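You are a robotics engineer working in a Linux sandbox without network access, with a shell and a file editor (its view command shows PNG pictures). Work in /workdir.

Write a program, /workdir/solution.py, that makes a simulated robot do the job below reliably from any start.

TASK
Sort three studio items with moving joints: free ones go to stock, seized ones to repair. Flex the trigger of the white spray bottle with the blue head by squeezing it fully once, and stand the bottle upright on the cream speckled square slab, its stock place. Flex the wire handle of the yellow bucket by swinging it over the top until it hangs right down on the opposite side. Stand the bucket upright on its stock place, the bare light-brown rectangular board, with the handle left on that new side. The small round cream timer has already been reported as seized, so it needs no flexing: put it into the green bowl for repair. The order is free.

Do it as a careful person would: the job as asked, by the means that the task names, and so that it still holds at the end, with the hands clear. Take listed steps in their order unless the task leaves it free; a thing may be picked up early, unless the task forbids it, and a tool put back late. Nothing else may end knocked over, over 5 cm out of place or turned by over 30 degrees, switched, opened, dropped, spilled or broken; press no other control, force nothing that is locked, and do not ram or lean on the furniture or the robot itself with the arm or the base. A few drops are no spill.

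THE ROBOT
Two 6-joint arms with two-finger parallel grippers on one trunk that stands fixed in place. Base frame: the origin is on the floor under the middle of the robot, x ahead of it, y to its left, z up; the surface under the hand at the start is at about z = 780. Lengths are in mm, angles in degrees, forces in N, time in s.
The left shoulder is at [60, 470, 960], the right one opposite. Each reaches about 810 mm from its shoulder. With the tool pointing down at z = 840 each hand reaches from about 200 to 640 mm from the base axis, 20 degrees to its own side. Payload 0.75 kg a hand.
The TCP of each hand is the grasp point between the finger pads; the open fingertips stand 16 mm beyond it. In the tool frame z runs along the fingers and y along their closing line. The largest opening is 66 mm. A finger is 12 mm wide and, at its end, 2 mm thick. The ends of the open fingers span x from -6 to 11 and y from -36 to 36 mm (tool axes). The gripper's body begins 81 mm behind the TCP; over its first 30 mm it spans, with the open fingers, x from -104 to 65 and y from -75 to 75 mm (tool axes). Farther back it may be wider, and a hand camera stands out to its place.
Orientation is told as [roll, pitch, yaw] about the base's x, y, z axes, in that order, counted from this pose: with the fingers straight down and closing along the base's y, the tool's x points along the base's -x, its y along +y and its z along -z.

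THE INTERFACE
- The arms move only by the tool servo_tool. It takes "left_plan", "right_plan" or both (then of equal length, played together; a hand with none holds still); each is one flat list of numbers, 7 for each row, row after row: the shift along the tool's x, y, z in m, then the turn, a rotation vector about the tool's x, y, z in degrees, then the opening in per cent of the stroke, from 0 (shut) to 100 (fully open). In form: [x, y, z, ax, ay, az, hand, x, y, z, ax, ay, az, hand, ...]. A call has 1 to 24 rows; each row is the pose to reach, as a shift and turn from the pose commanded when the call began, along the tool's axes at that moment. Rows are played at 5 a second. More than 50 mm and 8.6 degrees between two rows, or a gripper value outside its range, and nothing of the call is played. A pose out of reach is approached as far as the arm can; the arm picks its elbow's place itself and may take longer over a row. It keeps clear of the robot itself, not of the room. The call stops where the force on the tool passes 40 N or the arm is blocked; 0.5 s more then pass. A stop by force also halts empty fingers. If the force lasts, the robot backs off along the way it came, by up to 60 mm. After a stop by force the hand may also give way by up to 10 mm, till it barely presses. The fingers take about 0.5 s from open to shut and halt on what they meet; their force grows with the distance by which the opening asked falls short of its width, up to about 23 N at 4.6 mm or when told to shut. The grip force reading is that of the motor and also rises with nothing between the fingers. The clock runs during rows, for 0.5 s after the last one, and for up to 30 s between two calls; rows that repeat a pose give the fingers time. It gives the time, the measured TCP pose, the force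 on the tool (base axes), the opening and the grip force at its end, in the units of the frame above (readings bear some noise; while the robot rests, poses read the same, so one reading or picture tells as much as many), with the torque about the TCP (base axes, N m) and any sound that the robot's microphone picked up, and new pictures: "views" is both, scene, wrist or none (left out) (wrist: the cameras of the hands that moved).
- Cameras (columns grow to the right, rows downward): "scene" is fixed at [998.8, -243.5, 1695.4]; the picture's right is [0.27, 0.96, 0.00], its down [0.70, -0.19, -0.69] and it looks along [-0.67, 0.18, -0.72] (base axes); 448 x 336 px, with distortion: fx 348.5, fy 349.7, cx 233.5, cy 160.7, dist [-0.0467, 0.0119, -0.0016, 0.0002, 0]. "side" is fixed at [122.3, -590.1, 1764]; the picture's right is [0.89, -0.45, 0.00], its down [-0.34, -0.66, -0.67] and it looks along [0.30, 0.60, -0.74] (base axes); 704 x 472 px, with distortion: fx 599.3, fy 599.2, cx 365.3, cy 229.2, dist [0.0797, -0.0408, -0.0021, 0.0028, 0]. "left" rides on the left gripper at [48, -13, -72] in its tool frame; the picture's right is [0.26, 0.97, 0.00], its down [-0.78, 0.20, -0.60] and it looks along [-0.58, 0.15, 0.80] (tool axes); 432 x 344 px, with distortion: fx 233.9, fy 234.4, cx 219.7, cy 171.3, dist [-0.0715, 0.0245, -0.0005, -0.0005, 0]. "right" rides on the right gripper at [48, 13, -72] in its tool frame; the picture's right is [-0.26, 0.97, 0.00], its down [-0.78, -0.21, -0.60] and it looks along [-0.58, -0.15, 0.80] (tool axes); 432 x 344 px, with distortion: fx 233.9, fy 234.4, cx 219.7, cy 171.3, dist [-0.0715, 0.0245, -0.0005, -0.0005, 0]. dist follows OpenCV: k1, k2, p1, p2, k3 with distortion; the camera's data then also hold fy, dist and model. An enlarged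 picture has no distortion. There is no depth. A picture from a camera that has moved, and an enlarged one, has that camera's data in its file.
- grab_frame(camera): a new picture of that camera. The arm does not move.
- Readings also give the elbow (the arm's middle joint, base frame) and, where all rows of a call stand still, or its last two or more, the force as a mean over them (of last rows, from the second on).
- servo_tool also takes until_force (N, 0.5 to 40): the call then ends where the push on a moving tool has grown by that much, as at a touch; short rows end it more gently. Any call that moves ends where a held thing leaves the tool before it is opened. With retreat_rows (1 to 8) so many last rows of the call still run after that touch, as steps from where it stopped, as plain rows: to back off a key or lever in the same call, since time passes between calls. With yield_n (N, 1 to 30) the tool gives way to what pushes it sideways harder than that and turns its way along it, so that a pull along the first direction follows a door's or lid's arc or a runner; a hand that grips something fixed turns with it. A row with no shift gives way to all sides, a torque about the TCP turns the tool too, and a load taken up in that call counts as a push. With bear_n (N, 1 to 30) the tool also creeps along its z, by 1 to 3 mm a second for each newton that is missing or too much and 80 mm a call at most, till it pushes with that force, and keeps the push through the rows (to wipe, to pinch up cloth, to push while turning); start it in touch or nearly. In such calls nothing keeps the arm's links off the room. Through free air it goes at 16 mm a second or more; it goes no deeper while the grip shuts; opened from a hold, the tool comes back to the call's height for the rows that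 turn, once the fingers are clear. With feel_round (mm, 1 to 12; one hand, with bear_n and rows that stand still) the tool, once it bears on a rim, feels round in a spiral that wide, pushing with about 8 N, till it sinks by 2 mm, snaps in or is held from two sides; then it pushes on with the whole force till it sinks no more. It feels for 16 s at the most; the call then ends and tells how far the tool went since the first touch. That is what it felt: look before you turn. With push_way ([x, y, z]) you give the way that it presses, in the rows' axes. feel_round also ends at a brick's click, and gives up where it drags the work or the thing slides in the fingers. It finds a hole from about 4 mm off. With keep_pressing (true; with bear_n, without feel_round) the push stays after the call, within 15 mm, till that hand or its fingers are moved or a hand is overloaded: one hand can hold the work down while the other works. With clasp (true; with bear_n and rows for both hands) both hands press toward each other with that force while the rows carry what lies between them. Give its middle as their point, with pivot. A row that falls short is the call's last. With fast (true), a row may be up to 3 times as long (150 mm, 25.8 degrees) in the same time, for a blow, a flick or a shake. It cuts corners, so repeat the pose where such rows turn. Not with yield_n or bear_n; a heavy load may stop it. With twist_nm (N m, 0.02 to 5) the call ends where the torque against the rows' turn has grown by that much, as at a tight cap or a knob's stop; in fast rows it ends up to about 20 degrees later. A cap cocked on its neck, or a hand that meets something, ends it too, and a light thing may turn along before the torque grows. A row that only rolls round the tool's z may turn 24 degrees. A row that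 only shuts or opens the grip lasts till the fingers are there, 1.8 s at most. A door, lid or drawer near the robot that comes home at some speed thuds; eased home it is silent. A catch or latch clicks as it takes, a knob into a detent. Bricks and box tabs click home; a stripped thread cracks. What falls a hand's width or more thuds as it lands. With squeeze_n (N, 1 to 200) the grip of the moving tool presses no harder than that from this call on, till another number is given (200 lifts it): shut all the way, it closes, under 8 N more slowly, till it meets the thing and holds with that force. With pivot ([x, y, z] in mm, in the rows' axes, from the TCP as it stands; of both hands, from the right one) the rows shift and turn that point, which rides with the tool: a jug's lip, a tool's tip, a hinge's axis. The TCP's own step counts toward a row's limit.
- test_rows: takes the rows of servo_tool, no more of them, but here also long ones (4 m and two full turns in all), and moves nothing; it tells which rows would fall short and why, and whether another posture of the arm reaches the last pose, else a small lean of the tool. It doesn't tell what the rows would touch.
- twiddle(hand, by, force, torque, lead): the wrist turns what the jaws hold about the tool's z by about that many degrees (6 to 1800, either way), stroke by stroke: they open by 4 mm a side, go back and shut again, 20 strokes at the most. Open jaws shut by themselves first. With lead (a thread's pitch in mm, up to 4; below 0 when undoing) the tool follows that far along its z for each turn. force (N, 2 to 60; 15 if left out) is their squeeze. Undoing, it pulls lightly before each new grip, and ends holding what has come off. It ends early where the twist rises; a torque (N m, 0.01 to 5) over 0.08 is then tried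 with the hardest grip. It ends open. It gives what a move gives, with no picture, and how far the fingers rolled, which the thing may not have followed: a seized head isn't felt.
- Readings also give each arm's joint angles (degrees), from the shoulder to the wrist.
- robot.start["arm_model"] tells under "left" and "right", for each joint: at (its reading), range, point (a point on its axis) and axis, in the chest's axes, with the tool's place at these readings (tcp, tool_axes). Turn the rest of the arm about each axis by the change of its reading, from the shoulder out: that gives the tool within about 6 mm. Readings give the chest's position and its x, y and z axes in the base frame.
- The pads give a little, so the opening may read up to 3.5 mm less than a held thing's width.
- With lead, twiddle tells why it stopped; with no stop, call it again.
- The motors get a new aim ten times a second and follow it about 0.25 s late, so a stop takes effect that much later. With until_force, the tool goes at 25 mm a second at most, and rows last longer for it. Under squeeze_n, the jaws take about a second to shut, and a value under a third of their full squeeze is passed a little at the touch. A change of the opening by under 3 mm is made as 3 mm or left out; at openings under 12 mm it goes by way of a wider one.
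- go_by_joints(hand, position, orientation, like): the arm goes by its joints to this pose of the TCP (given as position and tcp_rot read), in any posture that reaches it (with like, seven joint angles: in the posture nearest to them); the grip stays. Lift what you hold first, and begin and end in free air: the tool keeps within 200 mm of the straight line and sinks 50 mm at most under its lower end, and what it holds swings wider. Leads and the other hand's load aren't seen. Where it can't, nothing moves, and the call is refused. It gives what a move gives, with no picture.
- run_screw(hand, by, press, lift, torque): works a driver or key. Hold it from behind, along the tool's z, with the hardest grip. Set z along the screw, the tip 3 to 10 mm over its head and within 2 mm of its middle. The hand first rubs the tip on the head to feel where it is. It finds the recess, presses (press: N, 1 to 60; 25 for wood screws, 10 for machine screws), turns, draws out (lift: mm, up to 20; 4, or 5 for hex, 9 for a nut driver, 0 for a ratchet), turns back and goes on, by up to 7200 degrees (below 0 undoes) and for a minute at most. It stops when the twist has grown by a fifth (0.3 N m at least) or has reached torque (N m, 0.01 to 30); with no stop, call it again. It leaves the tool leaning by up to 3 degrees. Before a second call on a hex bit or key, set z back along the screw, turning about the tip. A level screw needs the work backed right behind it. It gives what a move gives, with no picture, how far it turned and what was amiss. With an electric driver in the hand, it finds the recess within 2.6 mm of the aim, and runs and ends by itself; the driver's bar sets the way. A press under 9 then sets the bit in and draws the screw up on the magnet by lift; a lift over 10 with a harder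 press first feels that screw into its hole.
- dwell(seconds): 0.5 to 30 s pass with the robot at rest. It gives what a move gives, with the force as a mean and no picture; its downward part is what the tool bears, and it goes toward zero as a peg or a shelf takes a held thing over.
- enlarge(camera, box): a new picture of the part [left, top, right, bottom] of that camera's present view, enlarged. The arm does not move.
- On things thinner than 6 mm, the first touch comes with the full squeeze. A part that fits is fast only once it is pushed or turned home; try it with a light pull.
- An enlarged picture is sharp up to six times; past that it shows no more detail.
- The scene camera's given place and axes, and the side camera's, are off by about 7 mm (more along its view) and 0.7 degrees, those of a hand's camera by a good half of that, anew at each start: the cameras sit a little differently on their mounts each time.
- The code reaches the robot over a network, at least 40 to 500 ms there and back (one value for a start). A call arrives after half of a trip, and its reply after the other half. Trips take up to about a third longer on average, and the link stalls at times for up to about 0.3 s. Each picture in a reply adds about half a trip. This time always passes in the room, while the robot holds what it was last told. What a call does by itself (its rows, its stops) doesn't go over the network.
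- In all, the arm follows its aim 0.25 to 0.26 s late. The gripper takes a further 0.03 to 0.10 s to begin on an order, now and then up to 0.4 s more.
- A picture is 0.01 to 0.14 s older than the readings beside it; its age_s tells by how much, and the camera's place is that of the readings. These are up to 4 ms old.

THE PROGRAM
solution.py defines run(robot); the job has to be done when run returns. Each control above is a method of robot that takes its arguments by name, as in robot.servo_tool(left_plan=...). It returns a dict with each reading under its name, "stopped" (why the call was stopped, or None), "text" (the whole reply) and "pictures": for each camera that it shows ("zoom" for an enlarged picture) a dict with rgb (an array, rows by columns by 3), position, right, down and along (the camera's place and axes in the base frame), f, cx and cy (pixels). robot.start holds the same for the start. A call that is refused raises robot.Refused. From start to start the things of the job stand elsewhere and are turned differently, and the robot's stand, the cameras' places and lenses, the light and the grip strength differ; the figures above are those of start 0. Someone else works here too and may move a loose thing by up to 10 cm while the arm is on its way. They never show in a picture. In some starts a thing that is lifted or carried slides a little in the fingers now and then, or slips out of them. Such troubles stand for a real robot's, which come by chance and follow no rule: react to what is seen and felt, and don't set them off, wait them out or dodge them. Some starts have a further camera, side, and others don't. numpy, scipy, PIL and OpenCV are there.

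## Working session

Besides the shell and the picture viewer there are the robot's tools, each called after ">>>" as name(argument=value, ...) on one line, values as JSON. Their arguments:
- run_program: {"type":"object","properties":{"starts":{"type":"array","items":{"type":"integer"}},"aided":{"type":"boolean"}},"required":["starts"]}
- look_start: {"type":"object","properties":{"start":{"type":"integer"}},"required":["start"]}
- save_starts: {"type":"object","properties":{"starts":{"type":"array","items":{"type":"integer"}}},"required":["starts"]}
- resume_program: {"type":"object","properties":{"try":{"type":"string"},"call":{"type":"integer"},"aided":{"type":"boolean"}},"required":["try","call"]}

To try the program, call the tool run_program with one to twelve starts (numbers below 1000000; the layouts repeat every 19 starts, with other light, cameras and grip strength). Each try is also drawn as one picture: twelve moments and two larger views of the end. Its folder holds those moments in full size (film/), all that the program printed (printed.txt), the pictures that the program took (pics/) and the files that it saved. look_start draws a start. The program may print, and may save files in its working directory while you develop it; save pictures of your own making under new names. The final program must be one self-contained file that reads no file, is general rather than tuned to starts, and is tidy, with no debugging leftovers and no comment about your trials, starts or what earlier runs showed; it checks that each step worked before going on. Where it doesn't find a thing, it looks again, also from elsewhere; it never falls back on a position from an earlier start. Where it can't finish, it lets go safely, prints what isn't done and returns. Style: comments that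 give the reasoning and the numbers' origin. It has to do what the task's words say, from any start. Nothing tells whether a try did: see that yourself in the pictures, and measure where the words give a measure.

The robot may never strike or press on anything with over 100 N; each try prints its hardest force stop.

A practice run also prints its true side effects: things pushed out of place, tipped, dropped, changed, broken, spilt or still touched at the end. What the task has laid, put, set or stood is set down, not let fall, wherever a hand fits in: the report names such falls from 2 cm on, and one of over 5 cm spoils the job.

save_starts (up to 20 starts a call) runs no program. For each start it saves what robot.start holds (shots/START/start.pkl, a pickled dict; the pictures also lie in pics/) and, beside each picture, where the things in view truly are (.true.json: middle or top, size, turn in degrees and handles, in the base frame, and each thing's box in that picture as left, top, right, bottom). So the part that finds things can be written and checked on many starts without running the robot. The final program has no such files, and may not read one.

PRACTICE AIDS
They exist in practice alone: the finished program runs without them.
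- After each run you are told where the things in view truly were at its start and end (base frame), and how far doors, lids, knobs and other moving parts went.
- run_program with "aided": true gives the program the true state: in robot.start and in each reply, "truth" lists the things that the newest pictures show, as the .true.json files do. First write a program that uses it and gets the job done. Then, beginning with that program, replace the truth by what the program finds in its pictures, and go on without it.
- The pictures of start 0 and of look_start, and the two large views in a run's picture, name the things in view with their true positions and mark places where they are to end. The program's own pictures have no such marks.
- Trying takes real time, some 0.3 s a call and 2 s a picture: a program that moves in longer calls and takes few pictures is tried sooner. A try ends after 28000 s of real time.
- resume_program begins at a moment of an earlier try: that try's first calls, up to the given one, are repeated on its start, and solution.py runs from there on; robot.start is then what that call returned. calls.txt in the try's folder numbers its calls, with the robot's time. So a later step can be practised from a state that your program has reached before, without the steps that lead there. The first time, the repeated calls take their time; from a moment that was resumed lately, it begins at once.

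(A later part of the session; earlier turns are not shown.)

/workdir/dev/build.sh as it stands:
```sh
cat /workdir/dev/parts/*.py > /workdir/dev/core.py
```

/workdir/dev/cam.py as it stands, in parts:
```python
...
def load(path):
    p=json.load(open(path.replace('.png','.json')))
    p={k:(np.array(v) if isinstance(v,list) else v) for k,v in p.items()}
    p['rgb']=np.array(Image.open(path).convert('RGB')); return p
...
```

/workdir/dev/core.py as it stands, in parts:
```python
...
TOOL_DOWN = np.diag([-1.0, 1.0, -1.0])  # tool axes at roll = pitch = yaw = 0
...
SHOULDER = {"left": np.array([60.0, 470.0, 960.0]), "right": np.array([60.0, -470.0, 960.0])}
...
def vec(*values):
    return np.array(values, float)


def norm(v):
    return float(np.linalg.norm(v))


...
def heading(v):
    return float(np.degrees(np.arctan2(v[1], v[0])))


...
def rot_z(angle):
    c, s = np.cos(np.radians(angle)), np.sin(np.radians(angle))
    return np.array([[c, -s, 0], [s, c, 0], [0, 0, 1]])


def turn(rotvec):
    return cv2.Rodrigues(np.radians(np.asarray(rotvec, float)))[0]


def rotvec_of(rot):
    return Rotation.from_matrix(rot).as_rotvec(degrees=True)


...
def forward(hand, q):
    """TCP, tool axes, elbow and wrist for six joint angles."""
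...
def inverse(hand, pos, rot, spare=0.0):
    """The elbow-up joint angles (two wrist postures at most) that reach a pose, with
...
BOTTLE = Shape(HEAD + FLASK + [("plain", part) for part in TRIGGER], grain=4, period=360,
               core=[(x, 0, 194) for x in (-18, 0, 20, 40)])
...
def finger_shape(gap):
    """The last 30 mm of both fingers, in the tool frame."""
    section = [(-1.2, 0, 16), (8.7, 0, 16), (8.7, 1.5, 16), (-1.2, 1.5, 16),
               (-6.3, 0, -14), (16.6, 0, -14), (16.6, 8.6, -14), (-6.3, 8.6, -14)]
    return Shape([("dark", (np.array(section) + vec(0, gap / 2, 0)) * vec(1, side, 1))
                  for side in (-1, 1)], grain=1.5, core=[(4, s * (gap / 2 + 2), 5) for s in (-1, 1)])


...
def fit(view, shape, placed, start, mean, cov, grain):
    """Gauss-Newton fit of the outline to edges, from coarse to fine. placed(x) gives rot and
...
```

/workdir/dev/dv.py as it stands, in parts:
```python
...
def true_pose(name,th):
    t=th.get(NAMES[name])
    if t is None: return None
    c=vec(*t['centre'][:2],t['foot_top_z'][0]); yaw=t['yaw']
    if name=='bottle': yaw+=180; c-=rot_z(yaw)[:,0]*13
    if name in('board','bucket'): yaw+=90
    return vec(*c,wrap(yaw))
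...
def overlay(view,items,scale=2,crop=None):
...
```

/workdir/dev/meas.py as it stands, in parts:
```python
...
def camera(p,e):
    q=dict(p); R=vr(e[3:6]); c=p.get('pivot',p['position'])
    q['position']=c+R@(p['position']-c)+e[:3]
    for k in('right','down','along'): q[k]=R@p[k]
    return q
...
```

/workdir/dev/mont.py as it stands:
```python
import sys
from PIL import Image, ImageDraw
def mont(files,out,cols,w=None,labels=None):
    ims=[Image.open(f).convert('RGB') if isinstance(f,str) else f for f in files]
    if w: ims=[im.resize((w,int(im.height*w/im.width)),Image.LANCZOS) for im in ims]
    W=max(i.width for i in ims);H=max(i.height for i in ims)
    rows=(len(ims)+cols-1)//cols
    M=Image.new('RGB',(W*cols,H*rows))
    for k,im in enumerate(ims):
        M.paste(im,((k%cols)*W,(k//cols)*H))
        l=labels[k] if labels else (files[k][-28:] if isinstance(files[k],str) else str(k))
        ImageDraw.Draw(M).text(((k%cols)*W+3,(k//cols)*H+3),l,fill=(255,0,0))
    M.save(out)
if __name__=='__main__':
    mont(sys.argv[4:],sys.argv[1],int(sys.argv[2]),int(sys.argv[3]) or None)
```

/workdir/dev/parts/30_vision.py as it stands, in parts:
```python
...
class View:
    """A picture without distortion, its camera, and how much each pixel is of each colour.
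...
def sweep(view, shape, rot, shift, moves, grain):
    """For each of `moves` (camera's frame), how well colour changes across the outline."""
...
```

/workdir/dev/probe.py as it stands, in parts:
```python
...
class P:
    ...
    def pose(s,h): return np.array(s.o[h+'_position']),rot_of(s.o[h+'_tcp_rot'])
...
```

```bash
cd /workdir/dev; cat > sysid.py <<'E'
from dv import *
np.set_printoptions(precision=2,suppress=True,linewidth=200)
for run in ('005_start0','005_start24'):
    rec,st=pickle.load(open(f'../runs/{run}/rec.pkl','rb')); rows={'left':[],'right':[]}; last={}
    for i,(h,p,R,q,(pm,Rm),t,o,F) in enumerate(rec):
        qc=min(inverse(h,p,R),key=lambda a:np.abs(a-q).sum())
        if h in last: rows[h].append((qc,q,q-last[h][1],qc-last[h][0]))
        if run=='005_start0' and i<21: print(i,'cmd',p-rec[0][1],'err',pm-p,'qc-q',qc-q,'t %.1f'%t)
        last[h]=(qc,q)
    for h in rows:
        qc,q,dq,dc=map(np.array,zip(*rows[h])); e=qc-q
        # gravity levers
        lev=[]
        for a in q:
            p,R,el,wr=forward(h,a); r=lambda x:np.hypot(*(x-SHOULDER[h])[:2]); com=wr+R[:,2]*100; d=rot_z(heading(wr-SHOULDER[h]))[:,0]; r=lambda x:(x-SHOULDER[h])@d
            lev.append((r(el),r(com),r(com)-r(el)))
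        lev=np.array(lev)/1000
        for j in range(6):
            m=np.abs(dq[:,j])>.35
            A=np.c_[np.sign(dq[m,j]),np.ones(m.sum())]
            if j==1: A=np.c_[A[:,:1],lev[m,1],np.sign(dq[m,j])*lev[m,1],A[:,1]]
            if j==2: A=np.c_[A[:,:1],lev[m,2],np.sign(dq[m,j])*lev[m,2],A[:,1]]
            c=np.linalg.lstsq(A,e[m,j],rcond=None)[0]; print(run,h,j,c,'res %.2f'%np.std(A@c-e[m,j]),m.sum())
E
python3 sysid.py
```

```text
0 cmd [0. 0. 0.] err [ 0.8  1.9 -3.7] qc-q [ 0.13 -0.38  0.04 -0.4  -0.35  0.01] t 6.6
1 cmd [0. 5. 0.] err [-0.9 -0.4 -9.8] qc-q [-0.19 -1.11  0.11 -0.32 -0.4  -0.05] t 7.9
2 cmd [ 0. 10.  0.] err [ -1.3  -1.  -16.3] qc-q [-0.32 -1.82  0.15 -0.44 -0.54  0.07] t 9.2
3 cmd [ 0. 15.  0.] err [ -0.8  -0.7 -22.1] qc-q [-0.25 -2.53  0.18 -0.46 -0.48  0.2 ] t 10.3
4 cmd [ 0. 25.  0.] err [ -1.   -0.7 -21.7] qc-q [-0.24 -2.44  0.   -0.31 -0.37 -0.09] t 11.6
5 cmd [ 0. 20.  0.] err [ -0.2   2.8 -19.1] qc-q [ 0.11 -1.74 -0.6  -0.09 -0.02 -0.19] t 12.8
6 cmd [ 0. 15.  0.] err [ -0.5   1.9 -12.5] qc-q [ 0.15 -0.93 -0.52 -0.26  0.12 -0.1 ] t 14.1
7 cmd [ 0. 10.  0.] err [-1.6  2.5 -7.9] qc-q [-0.02 -0.42 -0.65 -0.24  0.06 -0.13] t 15.3
8 cmd [0. 0. 0.] err [-1.4  2.2 -8.1] qc-q [ 0.03 -0.48 -0.56 -0.2   0.05 -0.19] t 16.5
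9 cmd [  0. -15.   0.] err [-0.7  2.5 -7.9] qc-q [ 0.06 -0.38 -0.65 -0.15  0.08 -0.15] t 17.8
10 cmd [  0. -15. -10.] err [-0.4  0.6 -4.9] qc-q [-0.04 -0.49  0.04 -0.53 -0.18  0.02] t 19.0
11 cmd [  0. -15. -20.] err [-0.2  1.4 -3.6] qc-q [-0.04 -0.35  0.06 -0.4  -0.4  -0.01] t 20.2
12 cmd [  0. -15. -10.] err [ -1.5   2.3 -16.7] qc-q [-0.04 -1.29 -0.56 -0.23 -0.08  0.02] t 21.4
13 cmd [  0. -15.   0.] err [ -2.    2.  -26.9] qc-q [-0.04 -2.18 -0.95 -0.15  0.18 -0.15] t 22.7
14 cmd [  0. -15.  10.] err [ -1.4  -0.4 -28.6] qc-q [-0.04 -2.53 -0.6  -0.29  0.48  0.17] t 23.9
15 cmd [  0. -15.  20.] err [ -0.9  -0.5 -28.3] qc-q [-0.04 -2.53 -0.62 -0.33  0.43  0.18] t 25.1
16 cmd [0. 0. 0.] err [  0.   -2.6 -22.6] qc-q [-0.07 -2.68  0.54 -0.8  -0.05  0.71] t 26.3
17 cmd [15.  0.  0.] err [ -2.3   0.6 -17.2] qc-q [-0.12 -1.38 -0.41 -0.62 -0.06  0.27] t 27.5
18 cmd [30.  0.  0.] err [-2.   2.4 -8.8] qc-q [-0.01 -0.4  -0.61 -0.39 -0.01  0.01] t 28.7
19 cmd [15.  0.  0.] err [  0.4  -1.  -16.3] qc-q [ 0.08 -1.68  0.19 -0.62  0.34  0.37] t 29.9
20 cmd [0. 0. 0.] err [  1.6  -0.5 -22.7] qc-q [ 0.23 -2.48  0.24 -0.6   0.45  0.61] t 31.1
005_start0 left 0 [0.13 0.02] res 0.15 73
005_start0 left 1 [ 0.04 -3.51  2.14  0.33] res 0.30 67
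005_start0 left 2 [-0.07  2.45  1.65 -1.05] res 0.26 84
005_start0 left 3 [ 0.14 -0.24] res 0.31 86
005_start0 left 4 [ 0.28 -0.04] res 0.23 79
005_start0 left 5 [0.19 0.11] res 0.28 94
005_start0 right 0 [0.1  0.08] res 0.25 40
005_start0 right 1 [ 0.11 -4.24  1.99  0.75] res 0.24 36
005_start0 right 2 [-0.58 -7.14  3.04  2.34] res 0.39 42
005_start0 right 3 [ 0.08 -0.07] res 0.36 40
005_start0 right 4 [ 0.2  -0.23] res 0.27 40
005_start0 right 5 [0.16 0.08] res 0.29 36
005_start24 left 0 [ 0.14 -0.02] res 0.17 71
005_start24 left 1 [ 0.06 -3.43  2.14  0.28] res 0.33 66
005_start24 left 2 [ 0.41 -3.39 -0.01  0.77] res 0.27 82
005_start24 left 3 [ 0.18 -0.14] res 0.31 84
005_start24 left 4 [0.2  0.03] res 0.23 80
005_start24 left 5 [0.21 0.04] res 0.32 89
005_start24 right 0 [0.06 0.07] res 0.30 40
005_start24 right 1 [-0.02 -3.65  2.6   0.54] res 0.22 37
005_start24 right 2 [ 0.08  1.81  1.13 -0.28] res 0.39 43
005_start24 right 3 [ 0.1  -0.05] res 0.36 38
005_start24 right 4 [ 0.25 -0.23] res 0.26 37
005_start24 right 5 [0.12 0.12] res 0.25 38
```

```bash
cd /workdir/dev; cat > parts/40_track.py <<'E'
class Eye:
    """A hand camera. Its place on the gripper is a few millimetres off the one it reports,
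    so it is measured once against the fingertips."""

    def __init__(self, pic, pos, rot, gap):
        view = View(pic)
        self.tint = view.tint
        self.told = (rot.T @ (view.pos - pos), rot.T @ view.rot)
        fingers = finger_shape(gap)

        def placed(x):
            mount = turn(x[3:]) @ self.told[1]
            return mount.T, -mount.T @ (self.told[0] + x[:3])

        moves = np.mgrid[-10:11, -10:11, -8:9:2].reshape(3, -1).T.astype(float)
        score = sweep(view, fingers, *placed(np.zeros(6)), -moves @ self.told[1], 1.5)
        x, _, self.support = fit(view, fingers, placed, np.r_[moves[np.argmax(score)], 0, 0, 0],
                                 np.zeros(6), np.diag([3, 3, 3, 0.3, 0.3, 0.3]) ** 2, 1.5)
        self.pos, self.rot = self.told[0] + x[:3], turn(x[3:]) @ self.told[1]

    def view(self, pic):
        """The picture with the camera's true place on the tool, and the tool's read pose."""
        view = View(pic, self.tint)
        rot = view.rot @ self.told[1].T
        view.tcp = view.pos - rot @ self.told[0]
        view.pos, view.rot = view.tcp + rot @ self.pos, rot @ self.rot
        return view


class Track:
    """Where a standing thing is as one hand has to reckon it. The hand truly lies up to
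    25 mm and 6 degrees from its readings, but that error changes slowly. So the state is
    the thing's place in the frame of the readings (x, y, z, yaw) and the turn that takes
    the read tool axes to the true ones; each picture refines both."""

    def __init__(self, shape, pose):
        self.shape = shape
        self.x = np.r_[pose, 0.0, 0.0, 0.0]
        self.cov = np.diag([20, 20, 12, 2.5, 2.5, 2.5, 2.5]) ** 2
        self.last = None

    @property
    def pos(self):
        return self.x[:3]

    @property
    def yaw(self):
        return self.x[3]

    def to_hand(self, point, rot):
        """The pose to read for the tool to be truly at `point` of the thing, with axes
        `rot` in the thing's frame."""
        frame = rot_z(self.yaw)
        return self.pos + frame @ point, turn(-self.x[4:]) @ frame @ rot

    @staticmethod
    def seen_by(view):
        def placed(x):
            true = turn(x[4:])
            rot = true @ view.rot
            return rot.T @ rot_z(x[3]), rot.T @ (x[:3] - view.tcp - true @ (view.pos - view.tcp))
        return placed

    def update(self, view, reach):
        """Looks for the thing within `reach` mm of where it was. Returns how far it was from
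        there, or None if it isn't seen."""
        placed = self.seen_by(view)
        cov = self.cov.copy()
        if self.last is not None:
            # The error of the readings drifts with the way the hand has gone since.
            way = norm(view.tcp - self.last.tcp) + 3 * norm(rotvec_of(view.rot @ self.last.rot.T))
            cov += np.diag([0.7 + 0.04 * way] * 3 + [0.2] + [0.3 + 0.006 * way] * 3) ** 2
        grain = max(0.6 * self.shape.grain, reach / 20)
        side = np.arange(-reach, reach + 1, grain)
        moves = np.array(np.meshgrid(side, side, side[abs(side) <= 30])).reshape(3, -1).T
        score = sweep(view, self.shape, *placed(self.x), moves @ turn(self.x[4:]) @ view.rot, grain)
        move = moves[np.argmax(score - 0.0007 * np.linalg.norm(moves * (1, 1, 3), axis=1))]
        if norm(move) > 10:  # farther than drift explains: let the picture alone tell the place
            cov += np.diag([norm(move)] * 2 + [5, 0.2 * norm(move), 0, 0, 0]) ** 2
        x, cov, self.support = fit(view, self.shape, placed, self.x + np.r_[move, 0, 0, 0, 0],
                                   self.x, cov, grain)
        if self.support < 0.5:
            return None
        off = norm(x[:3] - self.pos)
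        self.x, self.cov, self.last = x, cov, view
        return off


E
sh build.sh; cat > t_play.py <<'E'
from dv import *
def rot_of(rpy): return Rotation.from_euler('xyz',rpy,degrees=True).as_matrix()@TOOL_DOWN
ims=[]
for run in ('005_start0','005_start24'):
    rec,st=pickle.load(open(f'../runs/{run}/rec.pkl','rb')); th={t['name']:t for t in st['truth']}
    eye=Eye(st['pictures']['left'],vec(*st['left_position']),rot_of(st['left_tcp_rot']),66); print(eye.pos-eye.told[0],eye.support)
    T=true_pose('bottle',th); tr=Track(BOTTLE,T)
    for i,(h,p,R,q,(pm,Rm),t,o,F) in enumerate(rec[:21]):
        v=eye.view(o['pictures']['left']); t0=time.time(); off=tr.update(v,50 if i==0 else 15)
        head=tr.pos+[0,0,180]-T[:3]-[0,0,180]
        print(i,pm-rec[0][1],'obj',tr.x[:4]-T,'E',tr.x[4:],'sd',np.sqrt(np.diag(tr.cov)),'%.2f %.2fs'%(tr.support,time.time()-t0))
        if i in(0,18): ims.append(overlay(v,[(BOTTLE,Track.seen_by(v)(tr.x))],3,450))
mont(ims,'m.png',4)
E
python3 t_play.py
```

```text
[-1.   0.2  1. ] 0.6247091694560846
0 [ 0.8  1.9 -3.7] obj [  4.   20.7 -11.6  -7.9] E [ 3.2 -0.2  0.8] sd [1.6 5.5 3.  2.9 0.3 1.2 2.3] 0.80 0.20s
1 [-0.9  4.6 -9.8] obj [  1.6  20.7 -10.9  -1.8] E [ 3.4 -0.5  0.4] sd [1.5 5.5 2.4 2.9 0.2 1.1 2.4] 0.95 0.04s
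2 [ -1.3   9.  -16.3] obj [ 3.1 21.1 -9.   0.8] E [ 3.6 -1.4  0.3] sd [1.4 5.7 2.1 3.1 0.2 0.9 2.4] 0.91 0.04s
3 [ -0.8  14.3 -22.1] obj [ 3.9 21.3 -7.3  1.2] E [ 3.6 -2.   0.4] sd [1.4 5.7 1.9 3.2 0.2 0.8 2.4] 0.93 0.04s
4 [ -1.   24.3 -21.7] obj [ 4.7 21.4 -6.2  1.1] E [ 3.6 -2.3  0.4] sd [1.5 5.8 1.7 3.3 0.2 0.7 2.4] 0.96 0.05s
5 [ -0.2  22.8 -19.1] obj [ 5.  21.3 -5.9  0.6] E [ 3.6 -2.5  0.4] sd [1.3 5.8 1.6 3.  0.2 0.7 2.4] 0.95 0.04s
6 [ -0.5  16.9 -12.5] obj [ 4.7 21.  -5.5  0.7] E [ 3.6 -2.7  0.4] sd [1.3 5.8 1.6 2.9 0.2 0.7 2.4] 0.90 0.04s
7 [-1.6 12.5 -7.9] obj [ 4.3 20.6 -5.8  0.6] E [ 3.6 -2.7  0.3] sd [1.2 5.8 1.6 2.8 0.2 0.7 2.4] 0.89 0.05s
8 [-1.4  2.2 -8.1] obj [ 4.  20.4 -6.   2.1] E [ 3.6 -2.7  0.3] sd [1.3 5.8 1.6 3.1 0.2 0.7 2.4] 0.88 0.04s
9 [ -0.7 -12.5  -7.9] obj [ 3.2 19.9 -6.3  3. ] E [ 3.5 -2.7  0.2] sd [1.5 5.8 1.7 3.  0.2 0.7 2.5] 0.88 0.04s
10 [ -0.4 -14.4 -14.9] obj [ 3.7 20.  -5.7  3.6] E [ 3.6 -2.9  0.2] sd [1.5 5.9 1.7 3.1 0.2 0.7 2.5] 0.86 0.04s
11 [ -0.2 -13.6 -23.6] obj [ 3.9 20.5 -5.4  3.6] E [ 3.6 -3.   0.2] sd [1.5 6.  1.6 3.1 0.2 0.7 2.5] 0.87 0.04s
12 [ -1.5 -12.7 -26.7] obj [ 3.9 20.6 -4.9  3.5] E [ 3.5 -3.1  0.2] sd [1.4 6.1 1.6 3.1 0.2 0.7 2.5] 0.90 0.04s
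13 [ -2.  -13.  -26.9] obj [ 3.6 20.5 -4.8  3.7] E [ 3.6 -3.3  0.3] sd [1.2 6.1 1.4 2.9 0.2 0.6 2.6] 0.92 0.04s
14 [ -1.4 -15.4 -18.6] obj [ 3.5 20.2 -4.6  3.7] E [ 3.6 -3.3  0.3] sd [1.2 6.1 1.4 2.8 0.2 0.6 2.6] 0.92 0.04s
15 [ -0.9 -15.5  -8.3] obj [ 3.7 19.8 -5.1  3.5] E [ 3.6 -3.3  0.3] sd [1.6 6.1 1.5 3.1 0.2 0.7 2.6] 0.88 0.04s
16 [  0.   -2.6 -22.6] obj [ 4.3 20.6 -4.4  3.7] E [ 3.5 -3.3  0.3] sd [1.2 6.2 1.6 3.1 0.2 0.7 2.6] 0.91 0.04s
17 [ 12.7   0.6 -17.2] obj [ 4.  18.9 -4.6  2.8] E [ 3.6 -3.3 -0. ] sd [1.  5.4 1.4 2.8 0.2 0.7 2.5] 0.86 0.04s
18 [28.   2.4 -8.8] obj [ 4.2 17.4 -4.6  2.4] E [ 3.7 -3.4 -0.4] sd [0.9 4.6 1.2 2.6 0.2 0.7 2.5] 0.89 0.04s
19 [ 15.4  -1.  -16.3] obj [ 4.4 17.2 -4.6  2.1] E [ 3.6 -3.4 -0.9] sd [0.9 4.8 1.4 2.5 0.2 0.7 2.3] 0.89 0.04s
20 [  1.6  -0.5 -22.7] obj [ 4.2 17.5 -4.3  2.3] E [ 3.5 -3.5 -0.9] sd [1.2 5.4 1.5 2.8 0.2 0.7 2.3] 0.92 0.04s
[-1.   0.3  2.2] 0.6141378025069828
0 [ 0.   3.9 -7.7] obj [-15.2 -21.7   6.4  -4.2] E [-3.   0.5  1.1] sd [2.1 4.7 2.8 3.3 0.3 1.4 2.3] 0.78 0.18s
1 [ -0.8   4.5 -11. ] obj [-15.4 -21.4   6.4  -5. ] E [-3.1  0.4  1.3] sd [2.  4.7 2.1 2.9 0.3 1.  2.3] 0.82 0.04s
2 [ -0.7   9.2 -18.3] obj [-15.6 -21.5   5.9  -5.7] E [-3.1  0.5  1.3] sd [2.3 4.7 1.8 3.2 0.3 0.9 2.3] 0.78 0.04s
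3 [ -0.3  13.6 -24.5] obj [-15.8 -21.6   5.4  -5.4] E [-3.1  0.7  1.4] sd [2.4 4.7 1.6 2.9 0.3 0.7 2.3] 0.67 0.04s
4 [ -1.3  23.6 -25.6] obj [-15.9 -21.3   5.3  -4.9] E [-3.2  0.7  1.6] sd [2.5 4.6 1.5 2.7 0.3 0.7 2.2] 0.65 0.04s
5 [ -1.   22.3 -23.5] obj [-16.  -21.2   5.3  -4.8] E [-3.2  0.7  1.6] sd [2.6 4.6 1.4 2.6 0.3 0.7 2.3] 0.69 0.04s
6 [ -0.5  17.3 -15.5] obj [-16.  -21.1   5.6  -4.7] E [-3.2  0.6  1.6] sd [2.5 4.6 1.4 2.6 0.3 0.7 2.3] 0.72 0.04s
7 [ 0.1 12.7 -7.9] obj [-15.6 -20.9   5.9  -5.1] E [-3.1  0.5  1.6] sd [2.4 4.6 1.4 3.1 0.3 0.7 2.3] 0.76 0.04s
8 [ 0.6  2.8 -8.3] obj [-15.2 -20.3   6.1  -5.2] E [-3.1  0.5  1.7] sd [2.1 4.5 1.4 2.9 0.2 0.7 2.3] 0.76 0.04s
9 [ -0.1 -11.8  -8.2] obj [-14.4 -20.1   6.3  -4.6] E [-3.   0.6  1.7] sd [1.6 4.7 1.4 2.8 0.2 0.7 2.3] 0.84 0.04s
10 [  0.4 -13.1 -13.7] obj [-14.5 -20.2   6.   -4.2] E [-3.   0.7  1.7] sd [1.4 4.7 1.3 2.6 0.2 0.6 2.3] 0.82 0.04s
11 [  0.4 -13.6 -23.2] obj [-14.3 -20.6   5.7  -4. ] E [-3.   0.8  1.7] sd [1.4 4.7 1.2 2.5 0.2 0.6 2.3] 0.83 0.04s
12 [ -0.2 -12.9 -25.5] obj [-14.3 -20.5   5.5  -3.9] E [-3.   0.8  1.7] sd [1.4 4.8 1.2 2.5 0.2 0.6 2.3] 0.81 0.04s
13 [ -0.5 -12.6 -24.5] obj [-14.  -20.6   5.3  -3.9] E [-2.9  0.9  1.7] sd [1.4 4.8 1.1 2.5 0.2 0.5 2.3] 0.82 0.04s
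14 [ -0.4 -13.4 -21.5] obj [-13.9 -20.4   5.8  -3.8] E [-2.9  1.   1.6] sd [1.3 4.8 1.1 2.4 0.2 0.5 2.4] 0.83 0.04s
15 [  0.4 -14.3 -12.7] obj [-13.7 -20.2   6.1  -3.7] E [-2.9  1.   1.6] sd [1.3 4.8 1.1 2.4 0.2 0.5 2.4] 0.82 0.04s
16 [ -1.6  -1.  -27.5] obj [-14.8 -21.1   5.   -3.9] E [-3.   1.   1.6] sd [1.9 4.9 1.2 2.9 0.2 0.6 2.4] 0.84 0.04s
17 [ 11.1   1.6 -20.9] obj [-14.5 -19.8   5.1  -3.8] E [-3.1  1.   1.9] sd [1.9 4.3 1.1 2.7 0.2 0.6 2.4] 0.79 0.04s
18 [27.1  3.  -8.5] obj [-14.4 -17.7   5.3  -3.3] E [-3.1  0.9  2.4] sd [1.8 3.6 1.  2.5 0.2 0.7 2.3] 0.68 0.04s
19 [ 15.4   0.3 -15.9] obj [-14.3 -18.5   5.4  -3.9] E [-3.1  1.   2.4] sd [1.8 4.1 1.2 2.9 0.2 0.7 2.3] 0.81 0.04s
20 [  0.6   0.  -27. ] obj [-13.9 -18.5   5.3  -3.4] E [-3.   0.9  2.8] sd [1.7 4.4 1.3 2.6 0.2 0.6 2.2] 0.85 0.04s
```

View /workdir/dev/m.png

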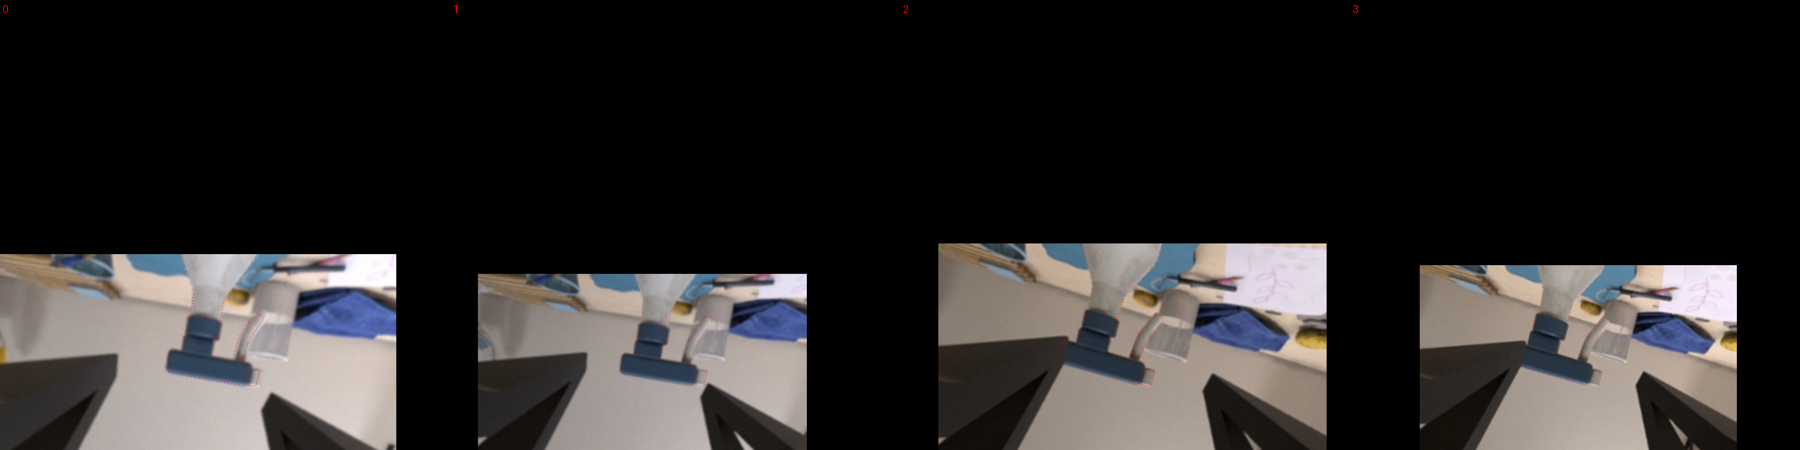

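```bash
cd /workdir; ls; ls dev dev/parts runs; cat dev/build.sh; cat dev/parts/10_geom.py
```

```text
dev
pics
runs
shots
solution.py
start0
dev:
__pycache__
build.sh
cam.py
col.py
col2.py
core.py
dv.py
kin.py
lda.py
m.png
m1.png
m2.png
m_fing.py
m_timer.py
meas.py
mont.py
parts
probe.py
summ.py
sysid.py
t_play.py
t_search.py
v_board.py

dev/parts:
10_geom.py
20_shapes.py
30_vision.py
40_track.py

runs:
002_start4
003_start0
004_start3
004_start7
005_start0
005_start24
cat /workdir/dev/parts/*.py > /workdir/dev/core.py
import itertools

import cv2
import numpy as np
from scipy.spatial.transform import Rotation

# ----------------------------------------------------------------------------------------
# Geometry and kinematics (mm, degrees, base frame)
# ----------------------------------------------------------------------------------------

UP = np.array([0.0, 0.0, 1.0])
TOOL_DOWN = np.diag([-1.0, 1.0, -1.0])  # tool axes at roll = pitch = yaw = 0
TABLE_Z = 780.0

# From robot.start["arm_model"]: link lengths, the upper arm's built-in slant and the ranges
# of the six joints that move. The left arm's yaw and roll joints count the other way round.
SHOULDER = {"left": np.array([60.0, 470.0, 960.0]), "right": np.array([60.0, -470.0, 960.0])}
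SENSE = {"left": -1.0, "right": 1.0}
UPPER_ARM, FOREARM, WRIST_TO_TCP, SLANT = 305.9, 300.0, 199.8, 11.25
JOINT_MIN = np.array([-175.0, -104.0, 2.0, -175.0, -105.0, -175.0])
JOINT_MAX = np.array([175.0, 70.0, 178.0, 175.0, 126.0, 175.0])


def vec(*values):
    return np.array(values, float)


def norm(v):
    return float(np.linalg.norm(v))


def wrap(angle):
    return (angle + 180.0) % 360.0 - 180.0


def heading(v):
    return float(np.degrees(np.arctan2(v[1], v[0])))


def rot_y(angle):
    c, s = np.cos(np.radians(angle)), np.sin(np.radians(angle))
    return np.array([[c, 0, s], [0, 1, 0], [-s, 0, c]])


def rot_z(angle):
    c, s = np.cos(np.radians(angle)), np.sin(np.radians(angle))
    return np.array([[c, -s, 0], [s, c, 0], [0, 0, 1]])


def turn(rotvec):
    return cv2.Rodrigues(np.radians(np.asarray(rotvec, float)))[0]


def rotvec_of(rot):
    return Rotation.from_matrix(rot).as_rotvec(degrees=True)


def aim(azimuth, dip, roll=0.0):
    """Tool axes with the fingers pointing along `azimuth`, `dip` below the level. With no
    roll the fingers close sideways and the hand camera is underneath."""
    return rot_z(azimuth) @ rot_y(dip - 90.0) @ TOOL_DOWN @ rot_z(roll)


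def forward(hand, q):
    """TCP, tool axes, elbow and wrist for six joint angles."""
    s = SENSE[hand]
    yaw = rot_z(s * q[0])
    elbow = SHOULDER[hand] + (yaw @ rot_y(q[1] + SLANT))[:, 2] * UPPER_ARM
    fore = yaw @ rot_y(q[1] + q[2])
    wrist = elbow + fore[:, 2] * FOREARM
    rot = fore @ rot_z(s * q[3]) @ rot_y(q[4]) @ rot_z(s * q[5])
    return wrist + rot[:, 2] * WRIST_TO_TCP, rot, elbow, wrist


def inverse(hand, pos, rot, spare=0.0):
    """The elbow-up joint angles (two wrist postures at most) that reach a pose, with
    `spare` degrees left to every joint's stop and to the straight elbow."""
    s = SENSE[hand]
    w = pos - rot[:, 2] * WRIST_TO_TCP - SHOULDER[hand]
    cos_bend = (w @ w - UPPER_ARM**2 - FOREARM**2) / (2 * UPPER_ARM * FOREARM)
    if abs(cos_bend) >= np.cos(np.radians(3 * spare)):
        return []
    bend = np.arccos(cos_bend)
    lean = np.arctan2(np.hypot(w[0], w[1]), w[2]) - np.arctan2(
        FOREARM * np.sin(bend), UPPER_ARM + FOREARM * cos_bend)
    lean, bend = np.degrees([lean, bend])
    m = (rot_z(heading(w)) @ rot_y(lean + bend)).T @ rot
    found = []
    for k in (1.0, -1.0):
        roll, pitch, spin = np.degrees([np.arctan2(k * m[1, 2], k * m[0, 2]),
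                                        k * np.arccos(np.clip(m[2, 2], -1, 1)),
                                        np.arctan2(k * m[2, 1], -k * m[2, 0])])
        q = vec(s * heading(w), lean - SLANT, bend + SLANT, s * roll, pitch, s * spin)
        if np.all(q >= JOINT_MIN + spare) and np.all(q <= JOINT_MAX - spare):
            found.append(q)
    return found
```

```bash
cd /workdir; cat dev/parts/20_shapes.py
```

```text
# ----------------------------------------------------------------------------------------
# Shapes of the things, measured by fitting outlines to enlarged pictures. Each has its
# origin under its middle; the bottle's nozzle and the handle's swing are along its x.
# ----------------------------------------------------------------------------------------


def lathe(*profile, sides=48):
    """Corners of a turned body, from (radius, height) pairs."""
    a = np.arange(sides) * 2 * np.pi / sides
    return np.concatenate([np.stack([r * np.cos(a), r * np.sin(a), 0 * a + z], 1)
                           for r, z in profile])


def block(low, high, bevel):
    """Corners of a box with rounded edges."""
    ways = np.array([d for d in itertools.product((-1.0, 0.0, 1.0), repeat=3) if any(d)])
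    ways /= np.linalg.norm(ways, axis=1)[:, None]
    corners = np.array(list(itertools.product(*zip(vec(*low) + bevel, vec(*high) - bevel))))
    return (corners[:, None] + bevel * ways).reshape(-1, 3)


def rod(start, end, radius):
    """Corners of a round rod that lies in the x-z plane."""
    d = vec(*end) - vec(*start)
    body = lathe((radius, 0), (radius, norm(d)), sides=16)
    return body @ rot_y(np.degrees(np.arctan2(d[0], d[2]))).T + start


def sheet(half_x, half_y, z):
    return np.array([(i * half_x, j * half_y, z) for i in (-1, 1) for j in (-1, 1)], float)


class Shape:
    """Convex parts, each with the name of its colour ("plain": any edge will do).
    grain: the step in mm at which it is searched for. period: the turn after which it looks
    the same (0 for round things). core: points that show the first part's colour."""

    def __init__(self, parts, grain, period=0, core=()):
        self.parts, self.grain, self.period = parts, grain, period
        self.core = np.array(core, float)


TIMER_RADIUS, TIMER_HEIGHT = 31.0, 59.5
TIMER = Shape([("cream", lathe((31, 46), (31, 51.7), (29.5, 54.7), (26, TIMER_HEIGHT))),
               ("plain", lathe((28, 0), (31, 3), (31, 48)))],
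              grain=5, core=lathe((0, 59), (18, 59), sides=6))

BOWL_RADIUS, BOWL_HEIGHT, BOWL_FLOOR = 65.0, 50.5, 9.0
BOWL = Shape([("green", lathe((30, 0), (50, 14), (58.8, 28), (64.6, BOWL_HEIGHT)))],
             grain=8, core=lathe((20, 45), (45, 45), sides=6))

SLAB_TOP, BOARD_TOP = 10.0, 7.0
SLAB = Shape([("cream", sheet(90, 90, SLAB_TOP))], grain=8, period=90,
             core=lathe((30, SLAB_TOP), (70, SLAB_TOP), sides=8))
BOARD = Shape([("brown", sheet(120, 140, BOARD_TOP))], grain=8, period=180,
              core=lathe((30, BOARD_TOP), (65, BOARD_TOP), (100, BOARD_TOP), sides=12))

TRIGGER_PIVOT, TRIGGER_STROKE = vec(38, 0, 186), 22.0
HEAD = [("blue", block((-27.4, -10.3, 183), (48.8, 10.3, 204), 3)),
        ("blue", block((-15.6, -9.6, 167.7), (11.7, 9.6, 187), 2)),
        ("blue", lathe((15.7, 153.5), (15.7, 167.7), sides=24))]
FLASK = [("plain", block((46, -7.8, 186.7), (59.8, 7.8, 202.3), 1.5)),
         ("plain", lathe((13.9, 130.5), (13.9, 155), sides=24)),
         ("plain", lathe((30, 0), (34, 5), (34, 94), (31, 102), (14.9, 130.5), sides=32))]
TRIGGER = [rod((37.7, 0, 186), (39.9, 0, 160.8), 4.85), rod((39.9, 0, 160.8), (49.9, 0, 138.5), 4.85)]
BOTTLE = Shape(HEAD + FLASK + [("plain", part) for part in TRIGGER], grain=4, period=360,
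               core=[(x, 0, 194) for x in (-18, 0, 20, 40)])

BUCKET_RADIUS, BUCKET_HEIGHT = 138.0, 265.0
HINGE_HEIGHT, HANDLE_RADIUS, HANDLE_STOP = 245.0, 146.3, 93.0
PAIL = [("yellow", lathe((101, 0), (104.3, 4), (132.7, 255), sides=96)),
        ("yellow", lathe((BUCKET_RADIUS, 258), (BUCKET_RADIUS, BUCKET_HEIGHT), sides=96))]
BUCKET = Shape(PAIL, grain=14, core=lathe((40, 250), (100, 250), sides=8))


def roller_at(swing):
    """Middle of the handle's white roller; swing is 0 straight up and positive toward +x."""
    return vec(0, 0, HINGE_HEIGHT) + rot_y(swing)[:, 2] * HANDLE_RADIUS


def bucket_with_handle(swing):
    barrel = lathe((6, -49), (8.6, -45), (10, -20), (10, 20), (8.6, 45), (6, 49), sides=20)
    roller = barrel[:, [0, 2, 1]] + roller_at(swing)
    return Shape([("white", roller)] + PAIL, grain=5, period=360,
                 core=[roller_at(swing) + vec(0, y, 0) for y in (-30, 0, 30)])


def finger_shape(gap):
    """The last 30 mm of both fingers, in the tool frame."""
    section = [(-1.2, 0, 16), (8.7, 0, 16), (8.7, 1.5, 16), (-1.2, 1.5, 16),
               (-6.3, 0, -14), (16.6, 0, -14), (16.6, 8.6, -14), (-6.3, 8.6, -14)]
    return Shape([("dark", (np.array(section) + vec(0, gap / 2, 0)) * vec(1, side, 1))
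                  for side in (-1, 1)], grain=1.5, core=[(4, s * (gap / 2 + 2), 5) for s in (-1, 1)])
```

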